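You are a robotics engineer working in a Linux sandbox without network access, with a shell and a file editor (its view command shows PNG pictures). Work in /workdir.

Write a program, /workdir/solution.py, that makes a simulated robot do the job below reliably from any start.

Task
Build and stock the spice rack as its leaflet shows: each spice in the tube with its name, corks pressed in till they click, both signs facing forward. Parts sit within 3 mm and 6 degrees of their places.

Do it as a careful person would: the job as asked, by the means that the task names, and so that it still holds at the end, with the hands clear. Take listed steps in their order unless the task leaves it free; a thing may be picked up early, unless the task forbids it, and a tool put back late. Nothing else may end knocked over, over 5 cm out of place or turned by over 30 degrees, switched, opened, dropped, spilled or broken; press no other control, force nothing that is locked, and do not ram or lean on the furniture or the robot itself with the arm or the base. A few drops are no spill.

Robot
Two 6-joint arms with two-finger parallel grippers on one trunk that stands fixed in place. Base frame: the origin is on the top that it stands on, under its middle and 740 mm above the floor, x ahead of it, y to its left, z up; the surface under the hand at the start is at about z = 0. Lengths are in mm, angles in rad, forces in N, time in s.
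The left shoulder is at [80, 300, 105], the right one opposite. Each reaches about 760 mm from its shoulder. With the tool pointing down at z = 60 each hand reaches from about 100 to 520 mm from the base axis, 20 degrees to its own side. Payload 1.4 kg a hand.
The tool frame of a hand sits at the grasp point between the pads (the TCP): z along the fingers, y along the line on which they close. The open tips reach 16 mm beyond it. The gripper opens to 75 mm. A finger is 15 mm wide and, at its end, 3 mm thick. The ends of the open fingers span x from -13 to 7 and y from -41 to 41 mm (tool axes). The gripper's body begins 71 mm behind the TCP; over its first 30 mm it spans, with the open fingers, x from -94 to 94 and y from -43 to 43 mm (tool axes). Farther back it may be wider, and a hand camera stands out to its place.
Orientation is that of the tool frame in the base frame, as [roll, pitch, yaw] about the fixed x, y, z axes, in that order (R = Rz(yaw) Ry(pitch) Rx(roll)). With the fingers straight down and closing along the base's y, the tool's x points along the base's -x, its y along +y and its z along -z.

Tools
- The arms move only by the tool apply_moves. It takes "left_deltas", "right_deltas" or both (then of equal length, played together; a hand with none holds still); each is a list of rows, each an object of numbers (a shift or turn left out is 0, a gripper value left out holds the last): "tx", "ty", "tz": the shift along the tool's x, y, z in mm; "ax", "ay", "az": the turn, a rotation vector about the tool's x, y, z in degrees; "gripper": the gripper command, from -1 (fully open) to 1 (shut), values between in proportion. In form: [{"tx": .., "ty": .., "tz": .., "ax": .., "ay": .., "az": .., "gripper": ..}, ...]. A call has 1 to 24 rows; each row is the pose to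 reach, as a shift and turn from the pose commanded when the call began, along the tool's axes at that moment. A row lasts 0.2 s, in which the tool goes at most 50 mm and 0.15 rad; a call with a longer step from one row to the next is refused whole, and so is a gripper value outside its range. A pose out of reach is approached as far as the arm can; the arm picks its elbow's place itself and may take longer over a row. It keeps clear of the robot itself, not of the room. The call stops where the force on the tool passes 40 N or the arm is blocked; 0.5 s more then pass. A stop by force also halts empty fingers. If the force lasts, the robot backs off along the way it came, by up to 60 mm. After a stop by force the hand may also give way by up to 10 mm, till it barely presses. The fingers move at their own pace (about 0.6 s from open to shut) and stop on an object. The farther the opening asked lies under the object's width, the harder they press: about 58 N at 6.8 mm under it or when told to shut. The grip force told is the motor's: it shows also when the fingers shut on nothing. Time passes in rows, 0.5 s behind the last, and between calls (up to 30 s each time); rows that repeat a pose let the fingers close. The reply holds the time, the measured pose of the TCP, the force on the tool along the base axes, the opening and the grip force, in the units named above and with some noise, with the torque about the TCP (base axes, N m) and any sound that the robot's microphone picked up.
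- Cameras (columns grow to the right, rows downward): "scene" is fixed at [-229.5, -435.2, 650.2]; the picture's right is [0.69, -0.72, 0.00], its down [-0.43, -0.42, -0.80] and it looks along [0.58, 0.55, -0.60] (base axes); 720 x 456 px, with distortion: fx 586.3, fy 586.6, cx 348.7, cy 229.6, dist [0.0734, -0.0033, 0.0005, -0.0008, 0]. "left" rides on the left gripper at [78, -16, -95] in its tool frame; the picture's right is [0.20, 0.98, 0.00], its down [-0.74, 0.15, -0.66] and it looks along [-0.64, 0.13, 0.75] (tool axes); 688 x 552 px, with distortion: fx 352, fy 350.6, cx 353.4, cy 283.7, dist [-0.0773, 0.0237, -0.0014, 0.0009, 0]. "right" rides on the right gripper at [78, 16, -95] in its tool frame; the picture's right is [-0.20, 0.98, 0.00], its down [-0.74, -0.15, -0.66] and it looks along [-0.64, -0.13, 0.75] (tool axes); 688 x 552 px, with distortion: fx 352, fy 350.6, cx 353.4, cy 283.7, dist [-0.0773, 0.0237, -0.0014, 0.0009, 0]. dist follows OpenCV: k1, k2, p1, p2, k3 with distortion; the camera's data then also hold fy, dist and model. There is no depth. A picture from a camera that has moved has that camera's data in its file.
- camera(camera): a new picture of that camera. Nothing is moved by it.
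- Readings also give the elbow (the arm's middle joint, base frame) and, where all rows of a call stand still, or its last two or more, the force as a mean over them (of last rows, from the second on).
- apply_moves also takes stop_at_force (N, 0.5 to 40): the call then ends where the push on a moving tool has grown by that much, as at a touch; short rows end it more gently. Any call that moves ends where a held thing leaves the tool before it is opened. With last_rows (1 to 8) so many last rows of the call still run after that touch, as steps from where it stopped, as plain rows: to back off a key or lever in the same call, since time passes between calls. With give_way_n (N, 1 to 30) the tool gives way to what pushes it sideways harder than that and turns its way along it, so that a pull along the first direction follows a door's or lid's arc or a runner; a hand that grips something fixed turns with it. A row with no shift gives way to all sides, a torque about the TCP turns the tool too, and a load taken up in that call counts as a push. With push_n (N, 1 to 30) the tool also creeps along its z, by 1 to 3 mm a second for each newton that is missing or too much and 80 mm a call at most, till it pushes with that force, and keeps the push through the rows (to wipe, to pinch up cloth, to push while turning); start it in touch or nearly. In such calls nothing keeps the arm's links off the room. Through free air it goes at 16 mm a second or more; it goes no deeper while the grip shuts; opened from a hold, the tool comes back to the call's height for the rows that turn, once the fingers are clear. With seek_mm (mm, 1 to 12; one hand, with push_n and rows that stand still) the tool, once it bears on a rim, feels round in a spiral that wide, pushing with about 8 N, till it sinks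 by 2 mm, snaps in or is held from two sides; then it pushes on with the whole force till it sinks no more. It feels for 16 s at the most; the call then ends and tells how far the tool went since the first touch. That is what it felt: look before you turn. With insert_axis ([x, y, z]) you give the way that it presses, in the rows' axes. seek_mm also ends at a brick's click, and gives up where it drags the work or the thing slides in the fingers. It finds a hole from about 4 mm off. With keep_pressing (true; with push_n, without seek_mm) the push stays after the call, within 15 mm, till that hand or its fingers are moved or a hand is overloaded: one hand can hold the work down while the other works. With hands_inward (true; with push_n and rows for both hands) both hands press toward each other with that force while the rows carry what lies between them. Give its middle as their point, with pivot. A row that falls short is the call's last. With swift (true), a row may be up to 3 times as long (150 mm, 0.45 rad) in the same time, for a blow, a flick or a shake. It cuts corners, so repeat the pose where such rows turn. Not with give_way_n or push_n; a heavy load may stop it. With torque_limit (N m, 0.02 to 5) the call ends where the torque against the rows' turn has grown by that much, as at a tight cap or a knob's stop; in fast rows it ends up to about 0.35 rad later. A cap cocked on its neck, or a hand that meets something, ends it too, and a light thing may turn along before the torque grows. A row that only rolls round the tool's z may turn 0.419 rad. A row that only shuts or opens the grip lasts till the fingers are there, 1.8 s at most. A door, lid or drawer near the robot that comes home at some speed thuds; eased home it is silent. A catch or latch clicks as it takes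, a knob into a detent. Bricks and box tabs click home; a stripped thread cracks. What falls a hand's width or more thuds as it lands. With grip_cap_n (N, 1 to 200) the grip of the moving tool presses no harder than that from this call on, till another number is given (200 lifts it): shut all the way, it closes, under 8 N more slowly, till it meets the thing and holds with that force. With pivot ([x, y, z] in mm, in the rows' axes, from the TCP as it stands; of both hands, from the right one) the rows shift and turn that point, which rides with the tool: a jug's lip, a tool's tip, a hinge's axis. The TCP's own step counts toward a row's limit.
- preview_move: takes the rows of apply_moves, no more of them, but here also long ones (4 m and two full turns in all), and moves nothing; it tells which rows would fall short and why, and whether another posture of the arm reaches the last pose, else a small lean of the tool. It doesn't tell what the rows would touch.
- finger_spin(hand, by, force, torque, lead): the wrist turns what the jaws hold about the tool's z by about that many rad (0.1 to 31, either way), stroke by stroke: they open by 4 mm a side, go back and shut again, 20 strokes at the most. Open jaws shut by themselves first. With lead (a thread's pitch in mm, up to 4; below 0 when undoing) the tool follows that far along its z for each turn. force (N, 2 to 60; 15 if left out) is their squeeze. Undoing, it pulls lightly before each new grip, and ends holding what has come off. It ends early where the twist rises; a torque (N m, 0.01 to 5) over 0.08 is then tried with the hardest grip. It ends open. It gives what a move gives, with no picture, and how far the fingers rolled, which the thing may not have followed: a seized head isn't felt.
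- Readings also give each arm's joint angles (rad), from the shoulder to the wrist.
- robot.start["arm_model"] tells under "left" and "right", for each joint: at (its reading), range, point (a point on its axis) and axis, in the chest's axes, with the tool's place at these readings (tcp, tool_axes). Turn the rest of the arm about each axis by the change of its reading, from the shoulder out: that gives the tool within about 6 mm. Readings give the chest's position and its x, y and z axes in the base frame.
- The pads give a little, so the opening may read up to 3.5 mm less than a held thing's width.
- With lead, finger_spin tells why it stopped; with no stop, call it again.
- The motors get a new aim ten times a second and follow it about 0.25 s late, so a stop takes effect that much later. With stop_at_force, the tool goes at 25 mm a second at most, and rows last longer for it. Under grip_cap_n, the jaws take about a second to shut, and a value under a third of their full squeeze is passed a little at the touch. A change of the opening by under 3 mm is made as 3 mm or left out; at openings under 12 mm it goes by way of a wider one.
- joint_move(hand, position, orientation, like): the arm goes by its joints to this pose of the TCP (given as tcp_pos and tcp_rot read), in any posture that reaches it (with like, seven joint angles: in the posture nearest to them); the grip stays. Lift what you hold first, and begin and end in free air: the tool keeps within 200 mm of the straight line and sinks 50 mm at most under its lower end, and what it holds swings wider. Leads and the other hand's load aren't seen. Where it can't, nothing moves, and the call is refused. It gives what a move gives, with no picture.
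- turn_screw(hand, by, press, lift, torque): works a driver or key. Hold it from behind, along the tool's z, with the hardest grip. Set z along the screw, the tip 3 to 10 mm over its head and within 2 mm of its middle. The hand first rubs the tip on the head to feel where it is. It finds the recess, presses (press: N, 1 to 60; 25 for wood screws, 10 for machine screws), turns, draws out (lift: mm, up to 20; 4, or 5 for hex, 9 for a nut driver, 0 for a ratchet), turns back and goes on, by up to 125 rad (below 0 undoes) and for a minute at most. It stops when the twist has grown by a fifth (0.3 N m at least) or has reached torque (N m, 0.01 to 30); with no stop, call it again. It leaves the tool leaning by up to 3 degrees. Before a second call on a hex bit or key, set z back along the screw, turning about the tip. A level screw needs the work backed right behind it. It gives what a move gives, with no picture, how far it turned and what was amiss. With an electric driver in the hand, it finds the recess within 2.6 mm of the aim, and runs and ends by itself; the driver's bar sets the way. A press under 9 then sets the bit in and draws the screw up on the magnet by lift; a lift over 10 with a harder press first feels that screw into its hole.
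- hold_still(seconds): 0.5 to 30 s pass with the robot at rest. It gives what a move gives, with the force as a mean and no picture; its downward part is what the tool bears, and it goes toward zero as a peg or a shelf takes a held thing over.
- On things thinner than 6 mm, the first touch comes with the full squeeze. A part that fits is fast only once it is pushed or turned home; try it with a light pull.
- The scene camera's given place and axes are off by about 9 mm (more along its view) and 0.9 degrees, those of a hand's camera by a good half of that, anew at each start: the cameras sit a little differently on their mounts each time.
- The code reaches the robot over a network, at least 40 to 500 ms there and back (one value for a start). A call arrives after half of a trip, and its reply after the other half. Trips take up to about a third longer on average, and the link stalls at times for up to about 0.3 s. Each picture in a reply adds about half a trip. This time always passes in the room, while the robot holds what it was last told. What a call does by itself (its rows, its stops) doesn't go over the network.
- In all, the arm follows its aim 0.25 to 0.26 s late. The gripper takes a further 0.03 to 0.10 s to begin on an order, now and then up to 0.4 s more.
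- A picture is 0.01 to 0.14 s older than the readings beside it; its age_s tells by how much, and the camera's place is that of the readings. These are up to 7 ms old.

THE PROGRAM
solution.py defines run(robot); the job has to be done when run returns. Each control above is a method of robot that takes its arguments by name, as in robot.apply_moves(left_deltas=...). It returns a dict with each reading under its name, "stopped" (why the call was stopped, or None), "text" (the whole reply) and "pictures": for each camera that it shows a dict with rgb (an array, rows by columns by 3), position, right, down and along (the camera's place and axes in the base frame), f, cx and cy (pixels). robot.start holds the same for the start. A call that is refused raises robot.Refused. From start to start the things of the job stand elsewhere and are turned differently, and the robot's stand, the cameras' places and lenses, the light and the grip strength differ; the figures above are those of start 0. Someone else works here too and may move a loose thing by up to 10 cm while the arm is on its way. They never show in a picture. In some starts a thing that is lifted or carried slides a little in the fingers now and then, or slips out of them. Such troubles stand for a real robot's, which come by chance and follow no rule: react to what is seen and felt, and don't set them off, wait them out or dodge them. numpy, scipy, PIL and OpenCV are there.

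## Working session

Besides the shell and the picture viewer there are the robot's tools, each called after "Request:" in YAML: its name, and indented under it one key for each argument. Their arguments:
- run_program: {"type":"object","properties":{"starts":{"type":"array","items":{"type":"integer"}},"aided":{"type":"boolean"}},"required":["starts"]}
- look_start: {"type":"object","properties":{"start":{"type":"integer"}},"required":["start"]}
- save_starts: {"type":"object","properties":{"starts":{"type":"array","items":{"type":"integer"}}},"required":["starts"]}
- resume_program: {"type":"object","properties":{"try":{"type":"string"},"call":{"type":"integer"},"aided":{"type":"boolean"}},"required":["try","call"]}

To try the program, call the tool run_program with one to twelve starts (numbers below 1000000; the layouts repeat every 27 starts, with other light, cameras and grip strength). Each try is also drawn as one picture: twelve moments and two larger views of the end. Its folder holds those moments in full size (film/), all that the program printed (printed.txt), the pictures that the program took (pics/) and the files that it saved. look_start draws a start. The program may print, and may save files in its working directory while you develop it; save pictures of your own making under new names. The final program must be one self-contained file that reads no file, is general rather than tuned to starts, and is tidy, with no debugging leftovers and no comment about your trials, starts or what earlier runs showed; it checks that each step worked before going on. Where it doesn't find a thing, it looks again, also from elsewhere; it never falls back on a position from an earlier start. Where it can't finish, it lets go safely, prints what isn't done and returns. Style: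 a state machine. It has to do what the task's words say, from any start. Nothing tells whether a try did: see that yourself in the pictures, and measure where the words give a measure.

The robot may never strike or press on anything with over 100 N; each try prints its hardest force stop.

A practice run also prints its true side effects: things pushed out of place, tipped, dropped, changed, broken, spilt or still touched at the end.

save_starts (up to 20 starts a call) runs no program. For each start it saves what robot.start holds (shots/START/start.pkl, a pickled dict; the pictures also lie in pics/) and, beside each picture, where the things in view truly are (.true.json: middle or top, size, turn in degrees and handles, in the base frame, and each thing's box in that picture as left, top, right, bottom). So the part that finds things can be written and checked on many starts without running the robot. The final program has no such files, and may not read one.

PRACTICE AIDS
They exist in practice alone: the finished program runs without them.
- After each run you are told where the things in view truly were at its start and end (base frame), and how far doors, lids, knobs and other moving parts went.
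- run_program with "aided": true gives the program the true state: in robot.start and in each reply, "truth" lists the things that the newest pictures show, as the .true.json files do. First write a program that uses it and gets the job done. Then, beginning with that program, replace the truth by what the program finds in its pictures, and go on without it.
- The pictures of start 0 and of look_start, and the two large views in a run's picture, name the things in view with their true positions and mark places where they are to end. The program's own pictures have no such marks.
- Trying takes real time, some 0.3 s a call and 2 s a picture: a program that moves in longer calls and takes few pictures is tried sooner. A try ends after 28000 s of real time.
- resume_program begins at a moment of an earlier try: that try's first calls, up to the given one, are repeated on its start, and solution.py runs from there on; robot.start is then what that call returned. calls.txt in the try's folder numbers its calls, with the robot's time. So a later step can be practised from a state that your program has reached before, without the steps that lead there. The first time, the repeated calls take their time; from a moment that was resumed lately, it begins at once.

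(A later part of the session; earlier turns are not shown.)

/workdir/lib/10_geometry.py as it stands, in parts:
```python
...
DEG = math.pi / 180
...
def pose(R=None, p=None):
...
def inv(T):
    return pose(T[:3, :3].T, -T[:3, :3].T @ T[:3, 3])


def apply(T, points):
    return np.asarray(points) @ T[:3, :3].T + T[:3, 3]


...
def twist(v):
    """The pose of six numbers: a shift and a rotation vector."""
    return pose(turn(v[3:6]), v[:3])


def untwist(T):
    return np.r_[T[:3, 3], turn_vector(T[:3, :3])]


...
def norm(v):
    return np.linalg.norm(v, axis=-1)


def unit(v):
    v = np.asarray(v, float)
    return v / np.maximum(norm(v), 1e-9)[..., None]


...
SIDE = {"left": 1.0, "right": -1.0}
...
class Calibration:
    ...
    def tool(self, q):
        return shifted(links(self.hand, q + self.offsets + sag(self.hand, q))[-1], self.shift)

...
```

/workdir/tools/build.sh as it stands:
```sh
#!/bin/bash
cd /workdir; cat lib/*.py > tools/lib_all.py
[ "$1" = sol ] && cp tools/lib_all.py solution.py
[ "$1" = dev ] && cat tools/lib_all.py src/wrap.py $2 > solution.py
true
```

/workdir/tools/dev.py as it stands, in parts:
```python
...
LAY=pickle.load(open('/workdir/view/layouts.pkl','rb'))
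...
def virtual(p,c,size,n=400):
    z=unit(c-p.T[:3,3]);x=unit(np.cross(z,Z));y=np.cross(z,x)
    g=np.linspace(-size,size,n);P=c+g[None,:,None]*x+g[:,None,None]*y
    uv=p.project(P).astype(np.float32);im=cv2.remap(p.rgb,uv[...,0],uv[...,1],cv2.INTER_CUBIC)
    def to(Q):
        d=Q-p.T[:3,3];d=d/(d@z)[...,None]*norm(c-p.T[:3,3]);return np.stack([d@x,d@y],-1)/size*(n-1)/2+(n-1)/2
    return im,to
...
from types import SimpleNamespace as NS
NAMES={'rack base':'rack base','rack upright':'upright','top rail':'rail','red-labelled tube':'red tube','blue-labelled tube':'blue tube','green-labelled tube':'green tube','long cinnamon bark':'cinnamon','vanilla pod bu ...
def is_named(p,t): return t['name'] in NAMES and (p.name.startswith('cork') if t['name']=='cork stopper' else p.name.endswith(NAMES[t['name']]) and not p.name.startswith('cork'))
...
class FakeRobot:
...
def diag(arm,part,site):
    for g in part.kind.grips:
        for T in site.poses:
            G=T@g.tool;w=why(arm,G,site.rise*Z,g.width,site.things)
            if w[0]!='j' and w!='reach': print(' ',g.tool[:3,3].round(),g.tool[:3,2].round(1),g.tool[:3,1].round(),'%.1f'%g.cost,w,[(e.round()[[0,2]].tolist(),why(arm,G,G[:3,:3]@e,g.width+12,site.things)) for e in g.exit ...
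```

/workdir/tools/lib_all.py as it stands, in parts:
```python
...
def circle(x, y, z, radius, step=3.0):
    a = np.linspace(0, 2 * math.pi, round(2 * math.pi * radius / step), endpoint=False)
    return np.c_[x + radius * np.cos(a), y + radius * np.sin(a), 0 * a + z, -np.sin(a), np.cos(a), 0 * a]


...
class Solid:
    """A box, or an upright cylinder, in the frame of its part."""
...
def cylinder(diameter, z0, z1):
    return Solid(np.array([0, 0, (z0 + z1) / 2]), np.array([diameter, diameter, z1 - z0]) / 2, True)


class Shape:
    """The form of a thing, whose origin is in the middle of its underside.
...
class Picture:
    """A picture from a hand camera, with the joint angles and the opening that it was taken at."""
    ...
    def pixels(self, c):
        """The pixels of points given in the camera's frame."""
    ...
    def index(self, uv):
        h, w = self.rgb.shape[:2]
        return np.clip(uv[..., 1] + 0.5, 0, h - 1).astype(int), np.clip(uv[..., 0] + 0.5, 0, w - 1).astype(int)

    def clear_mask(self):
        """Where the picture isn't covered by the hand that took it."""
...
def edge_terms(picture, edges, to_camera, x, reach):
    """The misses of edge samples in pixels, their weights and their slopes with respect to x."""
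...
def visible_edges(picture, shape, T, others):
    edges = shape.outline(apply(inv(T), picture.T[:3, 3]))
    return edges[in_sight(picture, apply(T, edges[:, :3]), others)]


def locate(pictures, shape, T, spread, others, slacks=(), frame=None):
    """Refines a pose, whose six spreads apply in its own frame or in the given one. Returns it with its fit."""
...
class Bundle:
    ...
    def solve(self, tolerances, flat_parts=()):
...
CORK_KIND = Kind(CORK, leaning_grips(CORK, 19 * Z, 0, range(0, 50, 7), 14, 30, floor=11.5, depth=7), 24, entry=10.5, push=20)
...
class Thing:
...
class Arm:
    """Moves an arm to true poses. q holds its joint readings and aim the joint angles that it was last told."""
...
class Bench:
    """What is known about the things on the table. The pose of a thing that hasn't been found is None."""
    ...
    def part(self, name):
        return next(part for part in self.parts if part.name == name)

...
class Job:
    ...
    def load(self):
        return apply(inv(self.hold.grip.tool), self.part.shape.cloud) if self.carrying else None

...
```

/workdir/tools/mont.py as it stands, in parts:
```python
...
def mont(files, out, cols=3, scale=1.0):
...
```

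```bash
cd /workdir; ls runs/013_start40; grep -v "pic \|look_at_grip" runs/013_start40/trace.txt | cut -c1-130 | head -150; tail -1 runs/013_start*/trace.txt
```

```text
calls.txt
film
film.png
mk
pd
pics
printed.txt
solution.py
trace.txt
WAKE #0 t0 r0 
SURVEY #20 t23 r14 
   sightings 79@440,85,0(7,33) 61@149,218,1(1,-51) 59@144,132,0(-49,-80) 42@36,687,0(13,-13) 39@112,725,0(-71,-95) 36@40,667,0(-6,
   sightings 71@168,-49,0(-32,-79) 70@148,-148,0(-31,-76) 49@175,40,0(-29,-75) 39@531,-457,0(-16,-37) 39@169,594,0(-58,-134) 37@46
REACH #72 t125 r93 left upright l27(0.7,0.3) [ 339.  -111.4    6.4]
    spot         sup 0.62 n  98 [ 2.5 -0.5  0.3 -0.   0.1 -0.8]
    spot         sup 0.63 n  98 [ 5.   0.   0.2 -0.1 -0.1 -1.1]
GRASP #75 t161 r102 left upright
   gap 11.2
CARRY #83 t179 r109 left upright
FIT #84 t184 r112 left upright
    locate_rack  sup 0.87 n 168 [-0.8  1.3  0.3 -0.1  0.2  0.3]
   sink 5.0 True [ 3.1 -0.8  6.6 -0.2 -0.6  0.1] [0. 0.]
   sink -2 True [ 2.9 -1.  -0.2 -0.2 -0.8  0.2] [0. 0.]
   pressed [ 1.7 -1.3 -2.6 -0.2 -0.3  0.2]
RELEASE #94 t233 r139 left upright
CHECK #96 t236 r140 left upright
REACH #96 t236 r140 right upright r27(0.3,0.5) [ 342.5 -167.5    6.7]
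    spot         sup 0.65 n  98 [ 3.9 -2.   0.4 -0.1  0.1 -2.5]
    spot         sup 0.65 n  98 [ 4.6 -2.   0.  -0.1  0.  -2.2]
GRASP #100 t244 r143 right upright
   gap 11.2
CARRY #107 t257 r149 right upright
FIT #108 t260 r151 right upright
    locate_rack  sup 0.89 n 192 [ 1.  -2.1  0.1  0.   0.2 -0.1]
   sink 5.0 True [ 1.2 -0.3  5.3 -0.1 -0.2  0. ] [0. 0.]
   sink -2 True [ 0.9  0.5 -0.9 -0.1 -0.2 -0.1] [0. 0.]
   pressed [ 0.7  0.3 -1.  -0.3 -0.1  0. ]
RELEASE #117 t303 r179 right upright
CHECK #119 t307 r180 right upright
REACH #119 t307 r181 top rail l7(1.0,0.4) [254.6  85.7   1.6]
    spot         sup 0.85 n 185 [-1.  -1.3  0.  -0.4  0.2 -0. ]
    spot         sup 0.85 n 185 [-1.  -1.3  0.  -0.4  0.2 -0. ]
GRASP #124 t319 r185 top rail
   gap 47.0
CARRY #131 t332 r190 top rail
FIT #132 t335 r192 top rail
    locate_rack  sup 0.96 n  30 [-1.2  0.1  0.1  0.   0.   0.2]
   sink 6.0 True [-0.5  0.5  6.1  0.1  0.1 -0. ] [0. 0.]
   sink -2 True [-0.1 -0.8  0.5 -0.3 -0.  -0. ] [0. 0.]
   pressed [-0.1 -1.   0.4 -0.3  0.2 -0. ]
RELEASE #141 t378 r215 top rail
CHECK #143 t382 r216 top rail
REACH #143 t382 r219 red tube l21(0.5,3.0) [144.8 132.3   1. ]
    spot         sup 0.74 n 176 [-1.  -3.1  0.2 -0.4  0.3  0. ]
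    spot         sup 0.74 n 176 [-1.  -3.2  0.  -0.4  0.3  0. ]
GRASP #146 t387 r221 red tube
   gap 26.6
CARRY #153 t400 r226 red tube
FIT #154 t405 r229 red tube
    locate_rack  sup 0.76 n 357 [-0.   0.2 -0.1  0.1  0.1  0.2]
   sink 66.0 True [ 0.3  0.6 67.   0.   0.1  0. ] [0. 0.]
   sink -2 True [-0.5 -0.5  0.7 -0.1 -0.1 -0.1] [0. 0.]
   pressed [-0.4 -0.3  1.   0.1 -0.2  0.1]
RELEASE #167 t470 r267 red tube
CHECK #169 t473 r268 red tube
REACH #169 t473 r270 blue tube l21(0.2,3.0) [440.4  85.4   0.3]
    spot         sup 0.81 n 176 [-1.   0.4  0.1 -0.1  0.1  0. ]
    spot         sup 0.81 n 176 [-1.   0.4  0.2 -0.1  0.1  0. ]
GRASP #172 t478 r272 blue tube
   gap 26.9
CARRY #180 t496 r278 blue tube
FIT #181 t498 r280 blue tube
    locate_rack  sup 0.83 n 288 [ 0.   1.2  0.4 -0.   0.1 -0. ]
   sink 66.0 True [-0.2  0.3 65.5  0.2  0.  -0. ] [0. 0.]
   sink -2 True [-0.3 -0.7  0.2 -0.3 -0.1  0. ] [0. 0.]
   pressed [-0.8 -0.7  0.6 -0.4  0.1  0. ]
RELEASE #193 t558 r313 blue tube
CHECK #195 t561 r314 blue tube
REACH #195 t561 r316 green tube r70(0.2,2.0) [149.2 218.3   1.5]
    spot         sup 0.76 n 140 [1.4 1.6 1.  0.1 0.1 0. ]
    spot         sup 0.75 n 140 [1.5 1.9 1.  0.1 0.1 0. ]
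GRASP #200 t575 r320 green tube
   gap 26.6
CARRY #207 t588 r325 green tube
FIT #208 t592 r327 green tube
    locate_rack  sup 0.86 n  34 [ 1.5 -0.2  0.4  0.1  0.  -0.4]
   sink 66.0 True [-0.1  1.1 66.5  0.2 -0.1 -0.2] [0. 0.]
   sink -2 True [-0.1  0.8 -0.3  0.   0.  -0.2] [0. 0.]
   pressed [-0.3  0.5 -0.7 -0.1  0.1 -0.3]
RELEASE #223 t667 r373 green tube
CHECK #225 t670 r374 green tube
REACH #225 t670 r374 cinnamon l21(0.1,0.1) [432.2 266.9   4.7]
    spot         sup 0.78 n  65 [-0.9 -0.3  0.   0.   0.   0. ]
    spot         sup 0.78 n  65 [-1.1 -0.3  0.1  0.   0.   0. ]
GRASP #230 t681 r378 cinnamon
   gap 10.9
CARRY #237 t694 r383 cinnamon
FIT #238 t696 r384 cinnamon
    locate_rack  sup 0.82 n 302 [-2.6  0.2 -0.3 -0.  -0.   0.2]
   sink 51.0 True [-0.2  0.6 50.9  0.1  0.   0.1] [0. 0.]
   sink 0 True [-0.4  0.5  0.   0.  -0.1 -0.2] [0. 0.]
   pressed [-0.4  0.5  0.   0.  -0.1 -0.2]
RELEASE #249 t750 r407 cinnamon
CHECK #251 t753 r408 cinnamon
REACH #251 t753 r408 vanilla l21(0.1,0.2) [341.7 271.2   4.1]
    spot         sup 0.50 n  65 [-0.7 -0.4 -0.1 -0.2 -0.   0. ]
    spot         sup 0.43 n  65 [-0.3 -0.4 -0.  -0.2 -0.   0. ]
GRASP #254 t757 r410 vanilla
   gap 10.6
CARRY #261 t769 r414 vanilla
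FIT #262 t773 r416 vanilla
    locate_rack  sup 0.83 n 262 [-0.1 -0.5 -0.3 -0.  -0.  -0.1]
   sink 55.0 True [-0.1  0.1 54.8  0.1  0.  -0. ] [0. 0.]
   sink 0 True [-0.2  0.4 -0.2  0.1 -0.   0.1] [0. 0.]
   pressed [-0.2  0.4 -0.2  0.1 -0.   0.1]
RELEASE #273 t827 r438 vanilla
CHECK #275 t830 r439 vanilla
REACH #277 t830 r440 lemongrass l21(0.4,0.1) [252.  273.8   4.5]
    spot         sup 0.77 n  67 [0.5 2.1 0.1 0.2 0.2 0. ]
    spot         sup 0.78 n  67 [ 0.9  2.4 -0.   0.2  0.1  0. ]
GRASP #280 t834 r442 lemongrass
   gap 10.6
CARRY #287 t847 r446 lemongrass
FIT #288 t851 r449 lemongrass
    locate_rack  sup 0.80 n 172 [ 0.4 -0.4  0.1 -0.  -0.   0. ]
   sink 55.0 True [ 0.4 -0.  54.9 -0.1 -0.1  0.1] [0. 0.]
   sink 0 True [-0.6  0.4 -1.5  0.2  0.  -0.2] [0. 0.]
   pressed [-0.6  0.4 -1.5  0.2  0.  -0.2]
RELEASE #298 t899 r471 lemongrass
CHECK #300 t902 r471 lemongrass
REACH #300 t902 r472 cork of the red tube l14(0.2,0.3) [168.2 -49.7   0.1]
    spot         sup 0.36 n 104 [ 0.  -4.7  0.3 -0.  -0.1  0. ]
    spot         sup 0.42 n 104 [ 1.  -5.4  0.2 -0.   0.   0. ]
GRASP #303 t907 r474 cork of the red tube
   gap 28.2
CARRY #311 t925 r480 cork of the red tube
FIT #312 t928 r482 cork of the red tube
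    locate_rack  sup 0.67 n 351 [ 0.4  2.  -0.2 -0.1  0.1  0.2]
   sink 4.5 True [ 0.8  0.5  8.3 -0.1 -0.7  0.2] [0. 0.]
    locate_rack  sup 0.67 n 361 [-0.1 -0.5 -0.3 -0.1  0.1 -0.2]
   sink 4.5 True [ 0.7  0.8  8.6  0.  -0.7  0. ] [0. 0.]
    locate_rack  sup 0.68 n 358 [-0.1 -0.7  0.1 -0.1  0.1 -0.1]
   sink 4.5 True [ 1.5  0.1  5.2 -0.  -0.   0. ] [ 1.5 -0.1]
   sink -2 True [ 2.7 -0.7  0.2 -0.3 -0.4 -0.1] [ 1.5 -0.1]
   heard 333 snap
   pressed [ 1.7 -3.1 -1.4 -1.  -0.1 -0.4]
RELEASE #334 t1024 r544 cork of the red tube
CHECK #336 t1027 r545 cork of the red tube
REACH #336 t1027 r546 cork of the blue tube l14(0.2,0.3) [ 148.3 -148.9    0.5]
    spot         sup 0.40 n 104 [ 1.6 -4.2  0.3 -0.  -0.1  0. ]
    spot         sup 0.41 n 104 [ 1.7 -4.4  0.  -0.1 -0.1  0. ]
GRASP #339 t1033 r548 cork of the blue tube
   gap 28.2
CARRY #346 t1045 r553 cork of the blue tube
FIT #347 t1049 r555 cork of the blue tube
    locate_rack  sup 0.70 n 246 [ 0.4  1.3  0.4 -0.  -0.   0.2]
   sink 4.5 True [ 0.4  0.1  7.4 -0.1 -0.4  0.1] [0. 0.]
   sink -2 False [ 0.9  0.9  7.3 -0.4 -0.7  0. ] [0. 0.]
    locate_rack  sup 0.69 n 255 [-0.7 -1.  -0.3  0.   0.  -0.1]tail: option used in invalid context -- 1
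```

View /workdir/runs/013_start40/film.png

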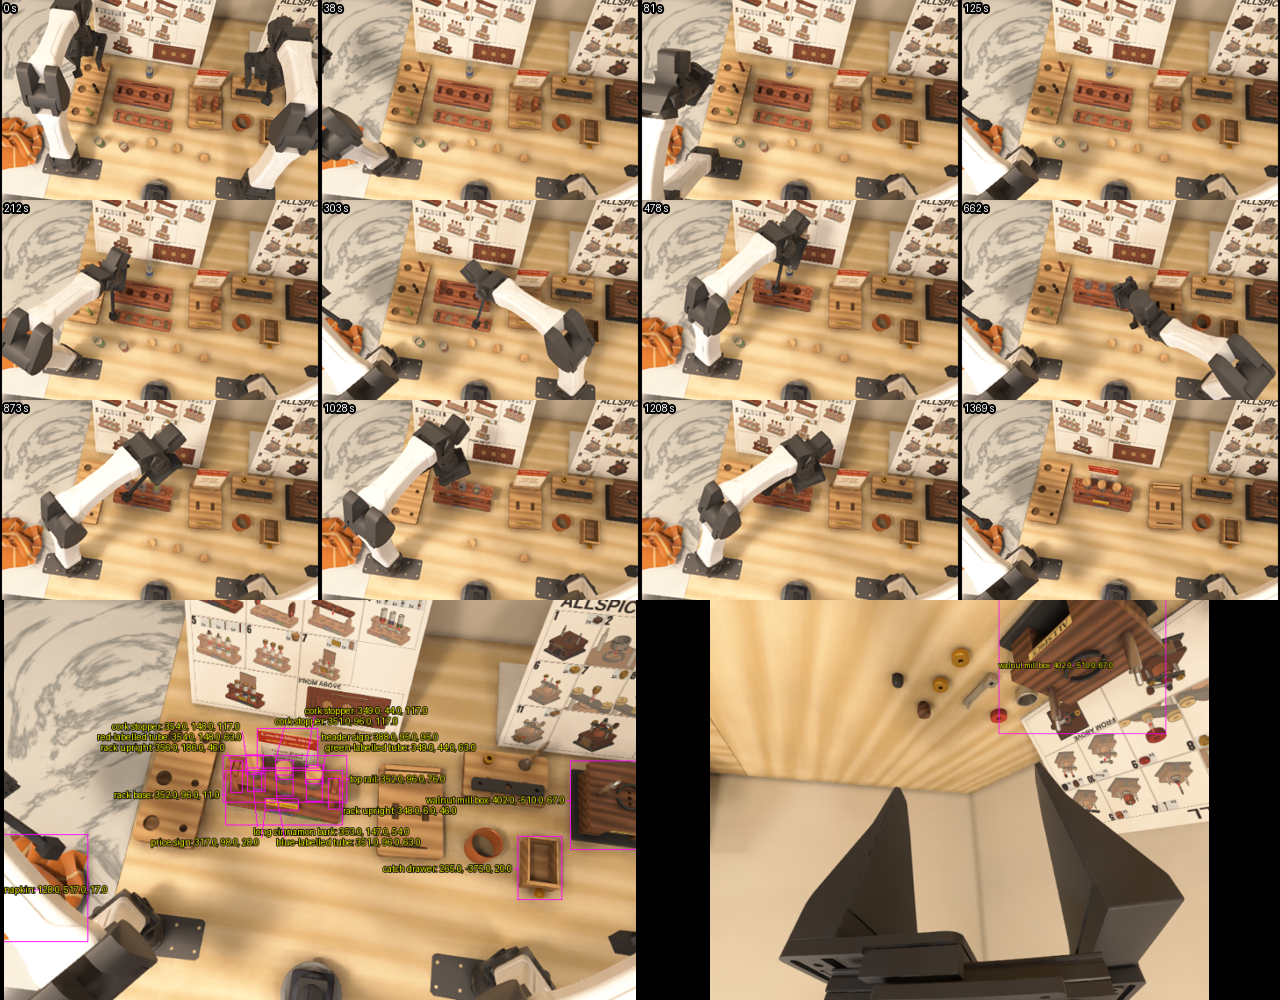

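```bash
cd /workdir; sed -n '/REACH.*cork of the blue/,$p' runs/013_start40/trace.txt | grep -v "pic \|RELEASE\|CHECK\|CARRY\|GRASP" | cut -c1-110; echo; grep -v "pic \|look_at_grip\|RELEASE\|CHECK\|CARRY\|GRASP\|gap\|locate_rack\|FIT\|True\|pressed" runs/013_start51/trace.txt | cut -c1-110
```

```text
REACH #336 t1027 r546 cork of the blue tube l14(0.2,0.3) [ 148.3 -148.9    0.5]
    spot         sup 0.40 n 104 [ 1.6 -4.2  0.3 -0.  -0.1  0. ]
    spot         sup 0.41 n 104 [ 1.7 -4.4  0.  -0.1 -0.1  0. ]
   gap 28.2
    look_at_grip sup 0.46 n  66 [-1.6 -0.2 -0.1  0.  -0.2  0. ]
    look_at_grip sup 0.76 n  64 [ 0.6  0.2 -3.7 -0.1 -4.2  0. ]
FIT #347 t1049 r555 cork of the blue tube
    look_at_grip sup 0.72 n  63 [ 0.1  0.1 -0.1 -0.   0.2  0. ]
    look_at_grip sup 0.70 n  65 [-1.3  0.2 -0.6 -0.1  6.   0. ]
    locate_rack  sup 0.70 n 246 [ 0.4  1.3  0.4 -0.  -0.   0.2]
   sink 4.5 True [ 0.4  0.1  7.4 -0.1 -0.4  0.1] [0. 0.]
   sink -2 False [ 0.9  0.9  7.3 -0.4 -0.7  0. ] [0. 0.]
    look_at_grip sup 0.74 n  63 [ 0.1  0.1 -0.1 -0.   0.1  0. ]
    look_at_grip sup 0.70 n  65 [-1.4  0.2 -0.5 -0.1  5.8  0. ]
    locate_rack  sup 0.69 n 255 [-0.7 -1.  -0.3  0.   0.  -0.1]
   sink 4.5 True [ 0.4  0.   4.  -0.   0.2 -0.1] [0. 0.]
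   sink -2 True [ 0.5 -1.4 -0.5 -0.3 -0.3 -0. ] [0. 0.]
   heard 362 snap
   pressed [ 0.5 -2.3 -2.4 -0.9  0.   0.1]
REACH #365 t1125 r601 cork of the green tube l14(0.2,0.3) [175.5  40.7   0.3]
    spot         sup 0.39 n 104 [ 0.4 -2.6  0.2 -0.1 -0.   0. ]
    spot         sup 0.54 n 104 [ 0.2 -4.2  0.   0.1  0.1  0. ]
   gap 28.2
    look_at_grip sup 0.41 n  63 [-0.1  0.4  0.1 -0.  -0.1 -0. ]
    look_at_grip sup 0.86 n  63 [ 2.2  0.2 -2.8 -0.  -4.2 -0. ]
FIT #376 t1146 r609 cork of the green tube
    look_at_grip sup 0.74 n  63 [ 0.  -0.  -0.1  0.   0.1 -0. ]
    look_at_grip sup 0.69 n  65 [-1.6  0.2 -0.3  0.1  5.7 -0. ]
    locate_rack  sup 0.71 n 168 [-0.1  0.2  0.2  0.   0.   0.1]
   sink 4.5 True [-0.4 -0.3  8.3 -0.4 -0.4  0.2] [0. 0.]
    look_at_grip sup 0.78 n  62 [ 0.  -0.  -0.1  0.   0.1 -0. ]
    look_at_grip sup 0.68 n  65 [-1.6  0.2 -0.2  0.1  5.7 -0. ]
    locate_rack  sup 0.73 n 171 [ 0.4  0.4 -0.2  0.   0.   0. ]
   sink 4.5 True [ 0.3 -0.3  4.5  0.   0.   0.2] [0. 0.]
   sink -2 True [ 1.7 -1.  -0.3 -0.5 -0.5  0.1] [0. 0.]
   heard 390 snap
   pressed [ 1.  -2.8 -2.  -1.1 -0.2  0.4]
REACH #393 t1216 r654 price sign r50(2.8,3.5) [ 273.9 -144.4    5.8]
    spot         sup 0.71 n  72 [ 0.4  0.1  1.3  0.   0.  -0.4]
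    spot         sup 0.77 n  62 [ 1.5  0.3  1.2 -0.   0.  -4.2]
   gap 59.5
    look_at_grip sup 0.94 n  70 [-0.7  0.1 -0.1  0.2 -0.  -0.3]
    look_at_grip sup 0.95 n  69 [-0.5  0.1 -0.2  0.2 -0.5 -0.3]
FIT #406 t1248 r666 price sign
    look_at_grip sup 0.92 n  70 [ 0.2  0.1 -0.4  0.1  0.1 -0.1]
    look_at_grip sup 0.93 n  69 [ 0.2  0.1 -0.5  0.1  0.1 -0.1]
    locate_rack  sup 0.69 n 377 [ 1.1 -0.5 -0.5  0.2 -0.  -0.6]
   sink 6.0 True [-0.7  0.2  5.9 -0.   0.  -0.1] [0. 0.]
   sink -2 True [ 0.2  0.1  0.3  0.  -0.1  0.1] [0. 0.]
   pressed [-0.3  0.2  0.7 -0.1 -0.1  0.1]
REACH #415 t1283 r688 header sign l50(1.4,1.5) [ 413.6 -135.     5.2]
    spot         sup 0.66 n 102 [ 1.7 -1.5  0.8  0.2  0.8  0.6]
    spot         sup 0.43 n  98 [-1.2  0.7  0.  -0.1  0.2  1.9]
   gap 2.2
    look_at_grip sup 0.92 n  37 [ 1.   0.2 -0.1  0.2  0.1  0.2]
    look_at_grip sup 0.95 n  35 [ 1.2  0.1 -1.5  0.2  0.6  0.1]
FIT #428 t1315 r701 header sign
    look_at_grip sup 0.89 n  37 [ 0.   0.  -0.  -0.1 -0.1 -0.1]
    look_at_grip sup 0.93 n  37 [ 0.1 -0.  -0.2 -0.2 -0.8  0. ]
    locate_rack  sup 0.78 n  50 [-0.1 -0.2 -0.1 -0.  -0.   0.2]
   sink 6.0 True [-0.3 -0.4  6.  -0.1  0.1  0.2] [0. 0.]
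   sink -2 True [ 0.  -0.1 -1.  -0.1  0.1  0.2] [0. 0.]
   pressed [ 0.2  0.9 -1.1  0.   0.3  0.5]
INSPECT #439 t1363 r730 header sign
END t1369 r732 cpu68 mem650 calls441

WAKE #0 t0 r0 
SURVEY #20 t24 r14 
   sightings 76@241,-79,0(1,-54) 74@255,356,0(0,5) 71@113,175,1(-53,-86) 39@111,722,0(-63,-83) 35@5,689,0(0,-7
   sightings 71@171,-134,0(-31,-76) 68@240,-142,0(-31,-81) 66@158,61,0(-26,-72) 38@463,-280,0(-34,-87) 38@168,
REACH #72 t128 r94 left upright l35(2.0,0.5) [ 378.1 -107.1    6.7]
    spot         sup 0.72 n  98 [ 1.5  0.1  0.3  0.3  0.1 -0.5]
    spot         sup 0.73 n  98 [ 2.5  0.2  0.   0.3  0.1 -0.5]
REACH #93 t223 r133 right upright r27(0.3,0.3) [ 377.9 -163.1    7. ]
    spot         sup 0.67 n  99 [ 1.8 -1.1 -0.  -0.2 -0.1 -2.9]
    spot         sup 0.66 n  99 [ 4.  -0.7 -0.2 -0.2  0.  -1.2]
REACH #116 t294 r171 top rail l7(1.2,0.4) [245.5  66.5   0.3]
    spot         sup 0.83 n 200 [-0.3 -1.6  0.1 -0.3  0.2 -0.1]
    spot         sup 0.83 n 200 [-0.3 -1.6  0.1 -0.3  0.2 -0.1]
REACH #140 t369 r207 red tube r70(0.2,2.0) [113.3 175.5   1.2]
    spot         sup 0.27 n 141 [-0.4  0.6  0.4 -0.  -0.2  0. ]
    spot         sup 0.54 n 143 [ 1.6 19.8  1.7 -0.   0.6  0. ]
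  TROUBLE the red tube has been moved
RECOVER #145 t384 r212 red tube
REACH #147 t384 r214 blue tube l21(0.3,3.0) [255.  356.7   0.3]
    spot         sup 0.76 n 176 [-0.5  0.3  0.   0.4  0.   0. ]
    spot         sup 0.76 n 176 [-0.5  0.3 -0.   0.4  0.   0. ]
REACH #177 t494 r267 green tube l21(0.1,3.0) [241.8 -79.7   0.8]
    spot         sup 0.75 n 176 [-0.6 -1.2  0.2 -0.4  0.3  0. ]
    spot         sup 0.75 n 176 [-0.6 -1.3  0.1 -0.4  0.3  0. ]
REACH #203 t586 r317 red tube r69(0.2,2.3) [114.4 195.3   2.9]
    spot         sup 0.51 n 137 [-0.2 -2.3  0.1  0.1  0.4  0. ]
    spot         sup 0.52 n 137 [-0.3 -3.   0.2  0.1  0.4  0. ]
REACH #233 t697 r381 cinnamon l21(0.1,0.1) [435.7 238.8   4.7]
    spot         sup 0.80 n  64 [-1.  -0.4 -0.2 -0.1 -0.   0. ]
    spot         sup 0.79 n  65 [-1.3 -0.4 -0.1 -0.1  0.   0. ]
REACH #259 t781 r419 vanilla l21(0.1,0.1) [344.7 239.3   4.2]
    spot         sup 0.49 n  65 [ 0.   1.2 -0.   0.1 -0.   0. ]
    spot         sup 0.46 n  65 [-0.7  1.3 -0.   0.1 -0.   0. ]
REACH #285 t857 r455 lemongrass l21(0.3,0.3) [255.3 237.4   4.3]
    spot         sup 0.76 n  67 [0.9 1.7 0.2 0.1 0.1 0. ]
    spot         sup 0.76 n  65 [1.2 1.9 0.1 0.1 0.1 0. ]
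REACH #310 t941 r490 cork of the red tube l14(0.2,0.2) [ 171.5 -134.6    0.7]
    spot         sup 0.50 n 105 [ 0.6 -1.4  0.3 -0.1 -0.1  0. ]
    spot         sup 0.40 n 105 [ 0.6 -0.1  0.   0.1  0.1  0. ]
   sink -2 False [ 0.4 -0.7  7.4 -0.5 -0.8  0.1] [0. 0.]
   sink -2 False [ 0.  -1.1  7.6 -0.8 -0.7  0.1] [0. 0.]
   sink -2 False [ 1.5  0.   7.1 -0.5 -0.8  0. ] [1.5 0.3]
   sink -2 False [-1.5 -0.8  7.2 -0.6 -0.8 -0. ] [-1.5 -0.3]
   sink -2 False [ 0.3 -2.4  7.3 -0.8 -0.9  0.1] [ 0.3 -1.5]
   sink -2 False [-0.2  0.3  7.6 -0.8 -0.9  0. ] [-0.3  1.5]
   sink -2 False [ 4.3  1.   7.3 -0.3 -1.1  0. ] [2.9 0.7]
   heard 386 snap
REACH #389 t1250 r666 cork of the blue tube l14(0.2,0.2) [ 240.  -142.2    0.6]
    spot         sup 0.51 n 104 [-0.2 -1.3  0.1 -0.  -0.1  0. ]
    spot         sup 0.47 n 104 [-0.3  0.4 -0.   0.1 -0.   0. ]
   sink -2 False [ 1.2  0.1  6.8 -0.4 -0.9 -0. ] [0. 0.]
   sink -2 False [-0.6 -0.8  7.1 -0.7 -0.8 -0.2] [0. 0.]
   sink -2 False [ 1.6 -0.1  7.7 -0.5 -1.1 -0. ] [1.5 0.3]
   heard 435 snap
REACH #441 t1430 r774 cork of the green tube l14(0.2,0.4) [158.1  61.3   0.3]
    spot         sup 0.55 n 105 [ 0.8 -2.1  0.2  0.1 -0.1  0. ]
    spot         sup 0.55 n 105 [ 0.8 -2.3  0.1  0.1 -0.1  0. ]
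   sink -2 False [ 1.5  1.7  7.7 -0.1 -0.9  0. ] [0. 0.]
   heard 474 snap
REACH #477 t1556 r844 price sign r50(3.1,3.5) [ 311.1 -135.4    6.2]
    spot         sup 0.74 n  60 [ 0.6  2.7  0.6  0.   0.  -0.3]
    spot         sup 0.75 n  60 [ 0.8  2.8  0.5  0.   0.  -1.6]
   sink 6.0 False [ 2.3  1.8 11.7  0.6 -0.6 -0.1] [0. 0.]
   sink 6.0 False [ 1.6  2.2 11.8  0.5 -0.6  0.1] [0. 0.]
   sink 6.0 False [ 3.6  2.2 11.4  0.5 -0.7  0.1] [1.5 0.3]
REACH #517 t1694 r916 header sign r59(1.5,1.1) [ 453.  -135.1    5.5]
    spot         sup 0.73 n  79 [-0.  -0.2 -0.8 -0.1  0.2  0.3]
    spot         sup 0.34 n  79 [ 2.8 -2.1 -0.3  0.1  0.  -3.1]
INSPECT #540 t1772 r961 header sign
END t1778 r963 cpu74 mem630 calls542
```

```bash
cd /workdir; cat > tools/tr.py <<'E'
import pickle,glob,sys
def truths(run):
    for f in sorted(glob.glob(f'/workdir/runs/{run}/pd/*.pkl'),key=lambda f:int(f.split('/')[-1][:-4])):
        yield int(f.split('/')[-1][:-4]),pickle.load(open(f,'rb'))['truth'] or []
if __name__=='__main__':
    last=None
    for n,tr in truths(sys.argv[1]):
        c=[(t['centre'],t.get('tilt')) for t in tr if sys.argv[2] in t['name']]
        if c and c!=last: print(n,c);last=c
E
python tools/tr.py 013_start51 red-; sed -n '/REACH #140/,/RECOVER/p' runs/013_start51/trace.txt; sed -n '138,146p' runs/013_start51/calls.txt | cut -c1-150; grep -A12 "REACH #310" runs/013_start51/trace.txt | grep pic; ls runs/013_start51/pics | head -3; cat tools/mont.py
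```

```text
5 [([112.0, 176.0, 53.0], 0)]
215 [([113.0, 174.0, 67.0], 1)]
217 [([367.0, 131.0, 141.0], 0)]
238 [([371.0, 130.0, 63.0], 0)]
345 [([372.0, 130.0, 63.0], 0)]
351 [([371.0, 130.0, 63.0], 0)]
357 [([372.0, 130.0, 63.0], 0)]
392 [([370.0, 130.0, 63.0], 0)]
REACH #140 t369 r207 red tube r70(0.2,2.0) [113.3 175.5   1.2]
   pic 145
    spot         sup 0.27 n 141 [-0.4  0.6  0.4 -0.  -0.2  0. ]
    spot         sup 0.54 n 143 [ 1.6 19.8  1.7 -0.   0.6  0. ]
  TROUBLE the red tube has been moved
RECOVER #145 t384 r212 red tube
138 366.0 s apply_moves
139 367.0 s apply_moves
140 369.4 s apply_moves
141 376.1 s apply_moves
142 377.1 s apply_moves
143 382.6 s apply_moves
144 384.6 s apply_moves
145 384.6 s camera
146 386.3 s preview_move
   pic 313
   pic 321
   pic 323
000_left.json
000_left.png
000_right.json
import sys, glob
from PIL import Image, ImageDraw
def mont(files, out, cols=3, scale=1.0):
    ims=[f if not isinstance(f,str) else Image.open(f).convert('RGB') for f in files]
    w=int(max(i.width for i in ims)*scale);h=int(max(i.height for i in ims)*scale)
    W=Image.new('RGB',(cols*w,((len(ims)+cols-1)//cols)*h))
    for k,im in enumerate(ims):
        im=im.resize((int(im.width*scale),int(im.height*scale)),Image.LANCZOS)
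        if isinstance(files[k],str): ImageDraw.Draw(im).text((3,3),files[k].split('/')[-1],fill=(255,0,255))
        W.paste(im,((k%cols)*w,(k//cols)*h))
    W.save(out)
if __name__=='__main__':
    mont(sys.argv[4:],sys.argv[1],int(sys.argv[2]),float(sys.argv[3]))
```

```bash
cd /workdir; python - <<'E'
import sys;sys.path.insert(0,'tools')
from mont import *
R='runs/013_start51/mk/'
def c(n,box,k): 
    im=Image.open(R+'%03d.jpg'%n).crop(box);return im.resize((im.width*k,im.height*k),Image.LANCZOS)
mont([Image.open(R+'145.jpg').crop((44,0,644,500)),c(313,(190,150,490,400),2),c(321,(190,110,490,360),2),c(323,(190,110,490,360),2)],'view/a.png',2)
E
```

```text
(no output)
```

View /workdir/view/a.png

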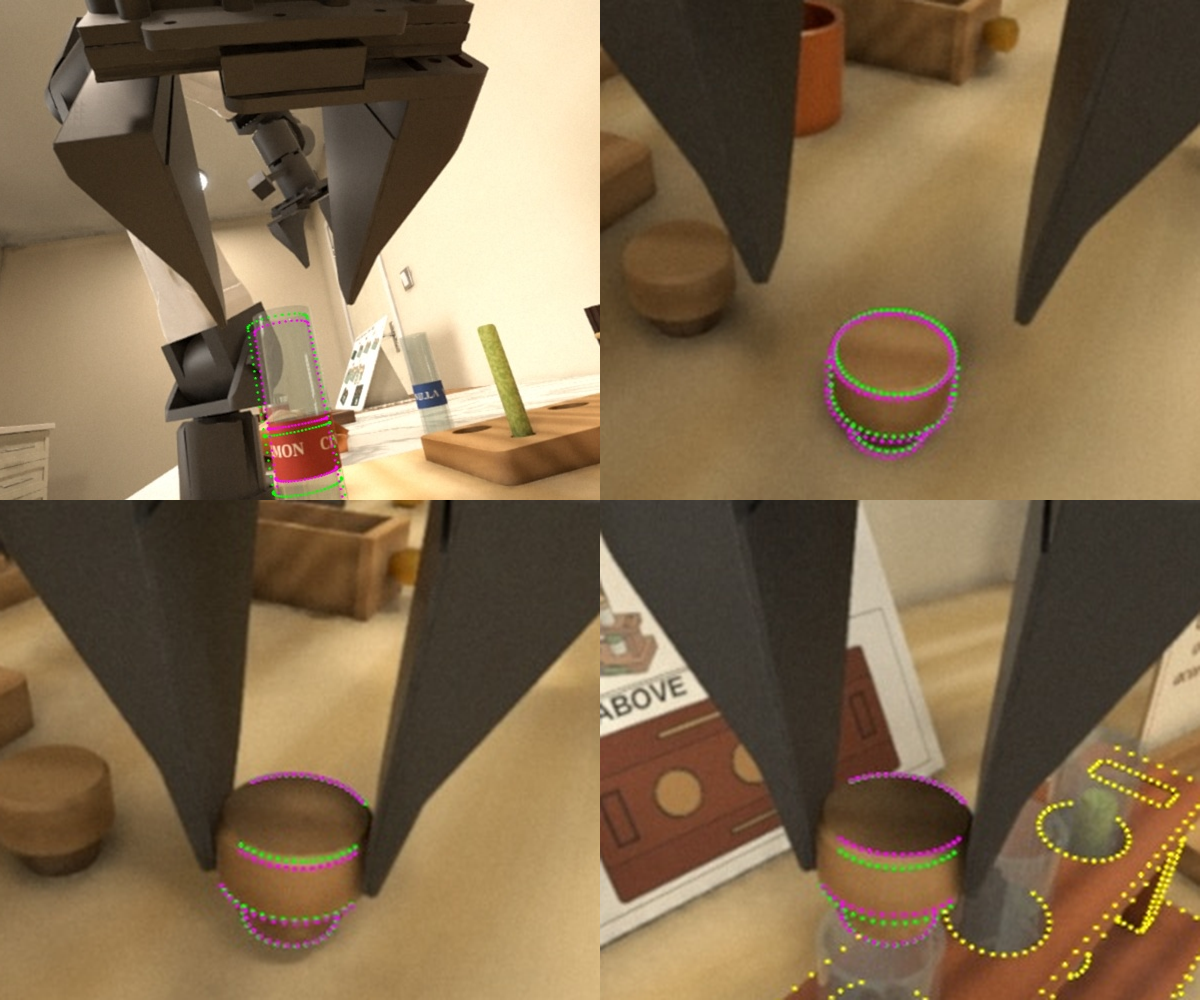

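```bash
cd /workdir; ls runs/013_start51/pics | sed -n '60,66p'; cat >> tools/dev.py <<'E'
def run_state(run,n=None):
    fs=sorted(glob.glob(f'/workdir/runs/{run}/pd/*.state'),key=lambda f:int(f.split('/')[-1][:-6]))
    f=fs[0] if n is None else [f for f in fs if int(f.split('/')[-1][:-6])<=n][-1]
    A,T,S=pickle.load(open(f,'rb'));arms=[Arm(FakeRobot(0),h) for h in SIDE];B=Bench()
    for a,(c,q,aim,bias) in zip(arms,A): a.calibration.__dict__.update(c);a.q,a.aim,a.bias=q,aim,bias
    for t,(x,f,l) in zip(B.parts+[B.card_stand,B.filling_stand],T): t.T,t.fitted,t.last_place=x,f,l
    B.scenery+=[Thing('leaflet',Shape([Solid(c,h,False)]),x) for c,h,x in S]
    return arms,B
def run_pic(run,n,arms):
    d=pickle.load(open(f'/workdir/runs/{run}/pd/%03d.pkl'%n,'rb'));h,gap=pickle.load(open(f'/workdir/runs/{run}/pd/%03d.gap'%n,'rb'))
    ns=sorted(int(f.split('/')[-1][:-4]) for f in glob.glob(f'/workdir/runs/{run}/pd/*.pkl'))
    fs=sorted((f for f in glob.glob(f'/workdir/runs/{run}/pics/*.png') if '/000_' not in f),key=lambda f:int(f.split('/')[-1].split('_')[0]))
    d['rgb']=np.array(Image.open(fs[ns.index(n)]).convert('RGB'));assert h in fs[ns.index(n)].split('/')[-1]
    p=Picture(d,[a for a in arms if a.hand==h][0].calibration,gap);p.truth=d['truth'] or [];return p
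def trace(run):
    """[(state, part name, call of picture)]"""
    out=[];st=None
    for l in open(f'/workdir/runs/{run}/trace.txt'):
        w=l.split()
        if l[0].isupper() and len(w)>3 and w[1][0]=='#': st=(w[0],' '.join(itertools.takewhile(lambda x:x.isalpha(),w[4:])))
        elif w[:1]==['pic']: out.append((*st,int(w[1])))
    return out
E
tools/py - <<'E'
from dev import *
ims=[]
for run in ('013_start51','013_start40'):
    arms,B=run_state(run);T=[x for x in trace(run) if 'cork' in x[1]]
    for n in [x[2] for x in T if x[0]=='GRASP'][:1]+[x[2] for x in T if x[0]=='FIT'][:1]:
        p=run_pic(run,n,arms);tool=p.T@inv(p.calibration.mount)
        im,to=virtual(p,apply(tool,[-2,0,17]),28,560);ims.append(Image.fromarray(im))
mont(ims,'view/a.png',2)
E
```

```text
079_right.png
082_right.json
082_right.png
084_right.json
084_right.png
087_right.json
087_right.png
```

View /workdir/view/a.png

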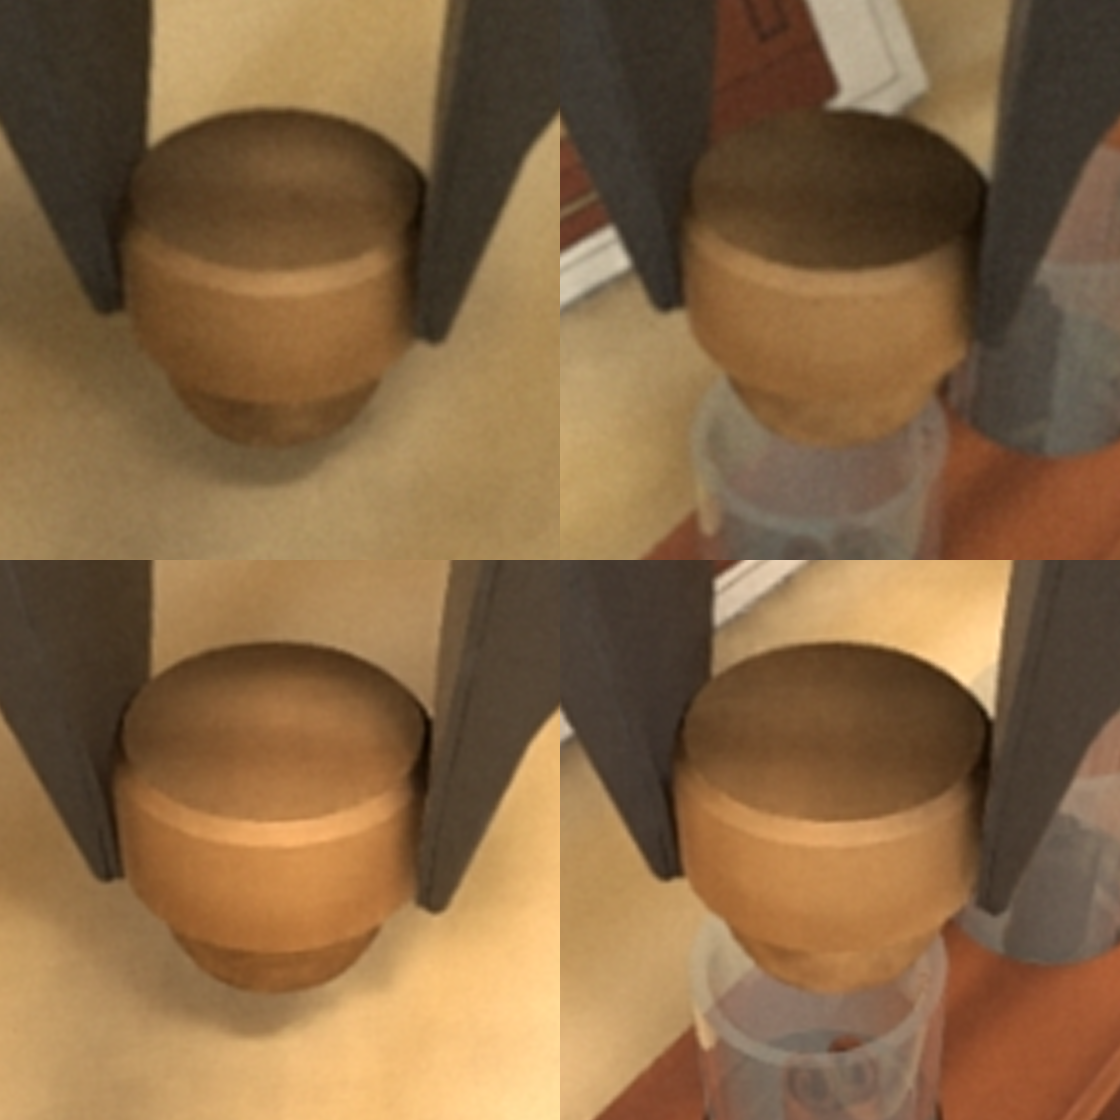

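```bash
cd /workdir; cat > tools/corkfit.py <<'E'
from dev import *
print([t['size'] for t in LAY[0] if t['name'] in('cork stopper','red-labelled tube')])
def model(v):
    rt,zt,zc,rb,zb,rp,zp=v
    return Shape([cylinder(30,zb,zc),cylinder(2*rp,zp,zb),cylinder(2*rt-.5,zc,zt)],[circle(0,0,zt,rt,1.5),circle(0,0,zc,15,1.5),circle(0,0,zb,rb,1.5),circle(0,0,zp,rp,1.5)])
v=np.array([13.8,25,23,15,12,9.8,0]);V=[]
for run in ('013_start51','013_start40'):
    arms,B=run_state(run);T=[x for x in trace(run) if 'cork' in x[1]];seen=set()
    for st,name,n in T:
        if (st,name) in seen: continue
        seen.add((st,name));p=run_pic(run,n,arms);tool=p.T@inv(p.calibration.mount)
        X0=B.part(name).T if st=='REACH' else tool@inv(CORK_KIND.grips[2].tool)
        if st!='REACH': p.clear_mask()
        X0,f=locate([p],model(v),X0,np.array([3,3,3,1*DEG,1*DEG,0]),(),(8,4,2),pose(None,apply(X0,12*Z)));V.append([p,X0,st]);print(st,n,'%.2f'%f.support,untwist(inv(tool)@X0)[:3],untwist(X0)[:3])
for it in range(5):
    H=np.diag([1,1e3,.1,.3,.1,.1,.1]);g=np.zeros(7);S=model(v);sup=[]
    groups=[len(circle(0,0,0,r,1.5)) for r in (v[0],15,v[3],v[5])]
    for w in V:
        p,X0,st=w;F=pose(None,apply(X0,12*Z));sp=np.array([3,3,3,.7*DEG,.7*DEG,0])
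        w[1],f=locate([p],S,X0,sp,(),(),F);X0=w[1];sup.append(f.support)
        e=visible_edges(p,S,X0,());miss,wt,J=edge_terms(p,e,lambda x:inv(p.T)@F@twist(x*sp)@inv(F)@X0,np.zeros(6),2)
        r=norm(e[:,:2]);lev=np.abs(e[:,5])<.5;K=np.zeros((len(e),7))
        T=inv(p.T)@X0;uv=p.pixels(apply(T,e[:,:3]));t=unit(p.pixels(apply(T,e[:,:3]+.1*e[:,3:]))-uv);nn=t[:,::-1]*[1,-1]
        d=lambda D:((p.pixels(apply(T,e[:,:3]+1e-3*D))-uv)*nn).sum(1)/1e-3
        dr,dz=d(unit(e[:,:3]*[1,1,0])),d(Z)
        for z,ir,iz in ((v[1],0,1),(v[2],None,2),(v[4],3,4),(v[6],5,6)):
            m=lev&(np.abs(e[:,2]-z)<1e-6);K[m,iz]=dz[m]
            if ir is not None: K[m,ir]=dr[m]
        wt=wt/(1+(miss/.7)**2)**2;A=np.c_[J,K];HH=(A.T*wt)@A;gg=A.T@(wt*miss);HH[:6,:6]+=np.eye(6);Q=HH[6:,:6]@np.linalg.inv(HH[:6,:6])
        H+=HH[6:,6:]-Q@HH[:6,6:];g+=gg[6:]-Q@gg[:6]
    v=v+np.linalg.solve(H,g);print(v,np.mean(sup))
for p,X0,st in V: print(st,untwist(inv(p.T@inv(p.calibration.mount))@X0)[:3],untwist(X0)*[1,1,1,57,57,57])
E
tools/py tools/corkfit.py
```

```text
[[28.0, 28.0, 105.0], [30.0, 30.0, 25.0], [30.0, 30.0, 25.0], [30.0, 30.0, 25.0]]
REACH 313 0.65 [ 0.6   1.   71.63] [ 172.77 -136.41    1.35]
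GRASP 321 0.70 [ 2.28  0.37 29.28] [ 171.74 -136.04   17.98]
FIT 323 0.63 [ 1.99  0.76 29.51] [372.43 129.92 123.08]
REACH 392 0.62 [ 2.38 -0.37 73.37] [ 240.05 -143.76    1.11]
GRASP 399 0.71 [ 2.1   0.37 29.22] [ 239.95 -142.68   20.23]
FIT 401 0.64 [ 1.8   0.52 29.54] [383.69  81.17 122.66]
REACH 444 0.62 [ 1.69 -0.61 69.69] [158.71  59.66   1.2 ]
GRASP 451 0.72 [ 0.9   0.32 27.47] [158.72  60.54  18.14]
FIT 453 0.66 [ 1.13  0.25 27.17] [394.02  30.06 124.86]
REACH 303 0.68 [-1.77 -0.99 68.02] [167.91 -53.27   3.09]
GRASP 311 0.70 [ 2.79  0.22 25.12] [168.16 -51.26  20.75]
FIT 313 0.66 [ 2.16  0.5  25.9 ] [355.15 150.18 123.13]
REACH 339 0.70 [-0.24  1.57 69.91] [ 149.03 -151.19    4.42]
GRASP 346 0.67 [ 3.37  0.38 25.28] [ 149.23 -149.58   21.62]
FIT 348 0.64 [ 3.22  0.51 25.55] [353.64  98.   123.89]
REACH 368 0.67 [ 1.28 -0.18 69.31] [174.96  38.47   2.44]
GRASP 375 0.70 [ 2.74  0.47 26.33] [175.1   40.1   20.13]
FIT 377 0.62 [ 3.04  0.34 25.97] [349.79  45.17 125.49]
[13.74 25.   23.15 14.95 11.8   9.82 -0.02] 0.6743987741980441
[13.68 25.   23.24 14.87 11.25  9.85  0.03] 0.6910749162432547
[13.63 25.   23.31 14.73 10.73  9.91  0.11] 0.751726490409608
[13.59 25.   23.35 14.63 10.46  9.98  0.17] 0.8085358327486194
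[13.56 25.   23.39 14.67 10.46 10.03  0.18] 0.8161873591994446
REACH [ 0.81  0.8  71.04] [ 172.48 -136.12    1.88   -0.04    0.74   -0.01]
GRASP [ 2.29  0.31 29.17] [ 171.68 -136.02   18.08    0.83    1.09  -74.79]
FIT [ 2.12  0.54 29.38] [372.17 129.87 123.18   2.22   4.19 -46.47]
REACH [ 2.38 -0.44 73.37] [ 239.98 -143.78    1.12    0.01    0.6    -0.  ]
GRASP [ 2.1   0.26 29.1 ] [ 239.83 -142.69   20.35    0.13    1.14  -74.51]
FIT [ 2.1   0.09 29.22] [383.14  81.14 122.93   1.11   4.7  -46.4 ]
REACH [ 2.07 -0.73 68.89] [158.46  60.17   1.89   0.17   0.55  -0.  ]
GRASP [ 1.11  0.17 27.11] [158.5   60.78  18.44   0.26   1.34 -74.39]
FIT [ 1.4   0.06 26.76] [393.65  30.18 125.21   1.12   4.34 -46.46]
REACH [-1.51 -1.2  67.34] [167.6  -52.92   3.69   0.01   0.96  -0.01]
GRASP [ 2.99  0.07 24.67] [167.94 -51.01  21.14   0.3    1.15 -74.5 ]
FIT [ 2.94  0.1  24.87] [354.37 150.83 124.02   2.21   4.89 -62.1 ]
REACH [ 0.04  1.31 69.07] [ 148.65 -150.79    5.16   -0.16    1.23   -0.01]
GRASP [ 3.76  0.3  24.64] [ 149.01 -149.09   22.15    1.46    0.63  -74.69]
FIT [ 3.55  0.45 24.96] [353.4   98.36 124.41   2.64   4.09 -62.36]
REACH [ 1.9  -0.39 68.06] [174.52  39.3    3.5    0.04   1.13  -0.01]
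GRASP [ 3.7  -0.03 25.08] [174.3   41.15  21.13  -0.27   1.57 -74.48]
FIT [ 3.8  -0.11 24.95] [348.97  45.8  126.37   0.86   4.48 -62.52]
```

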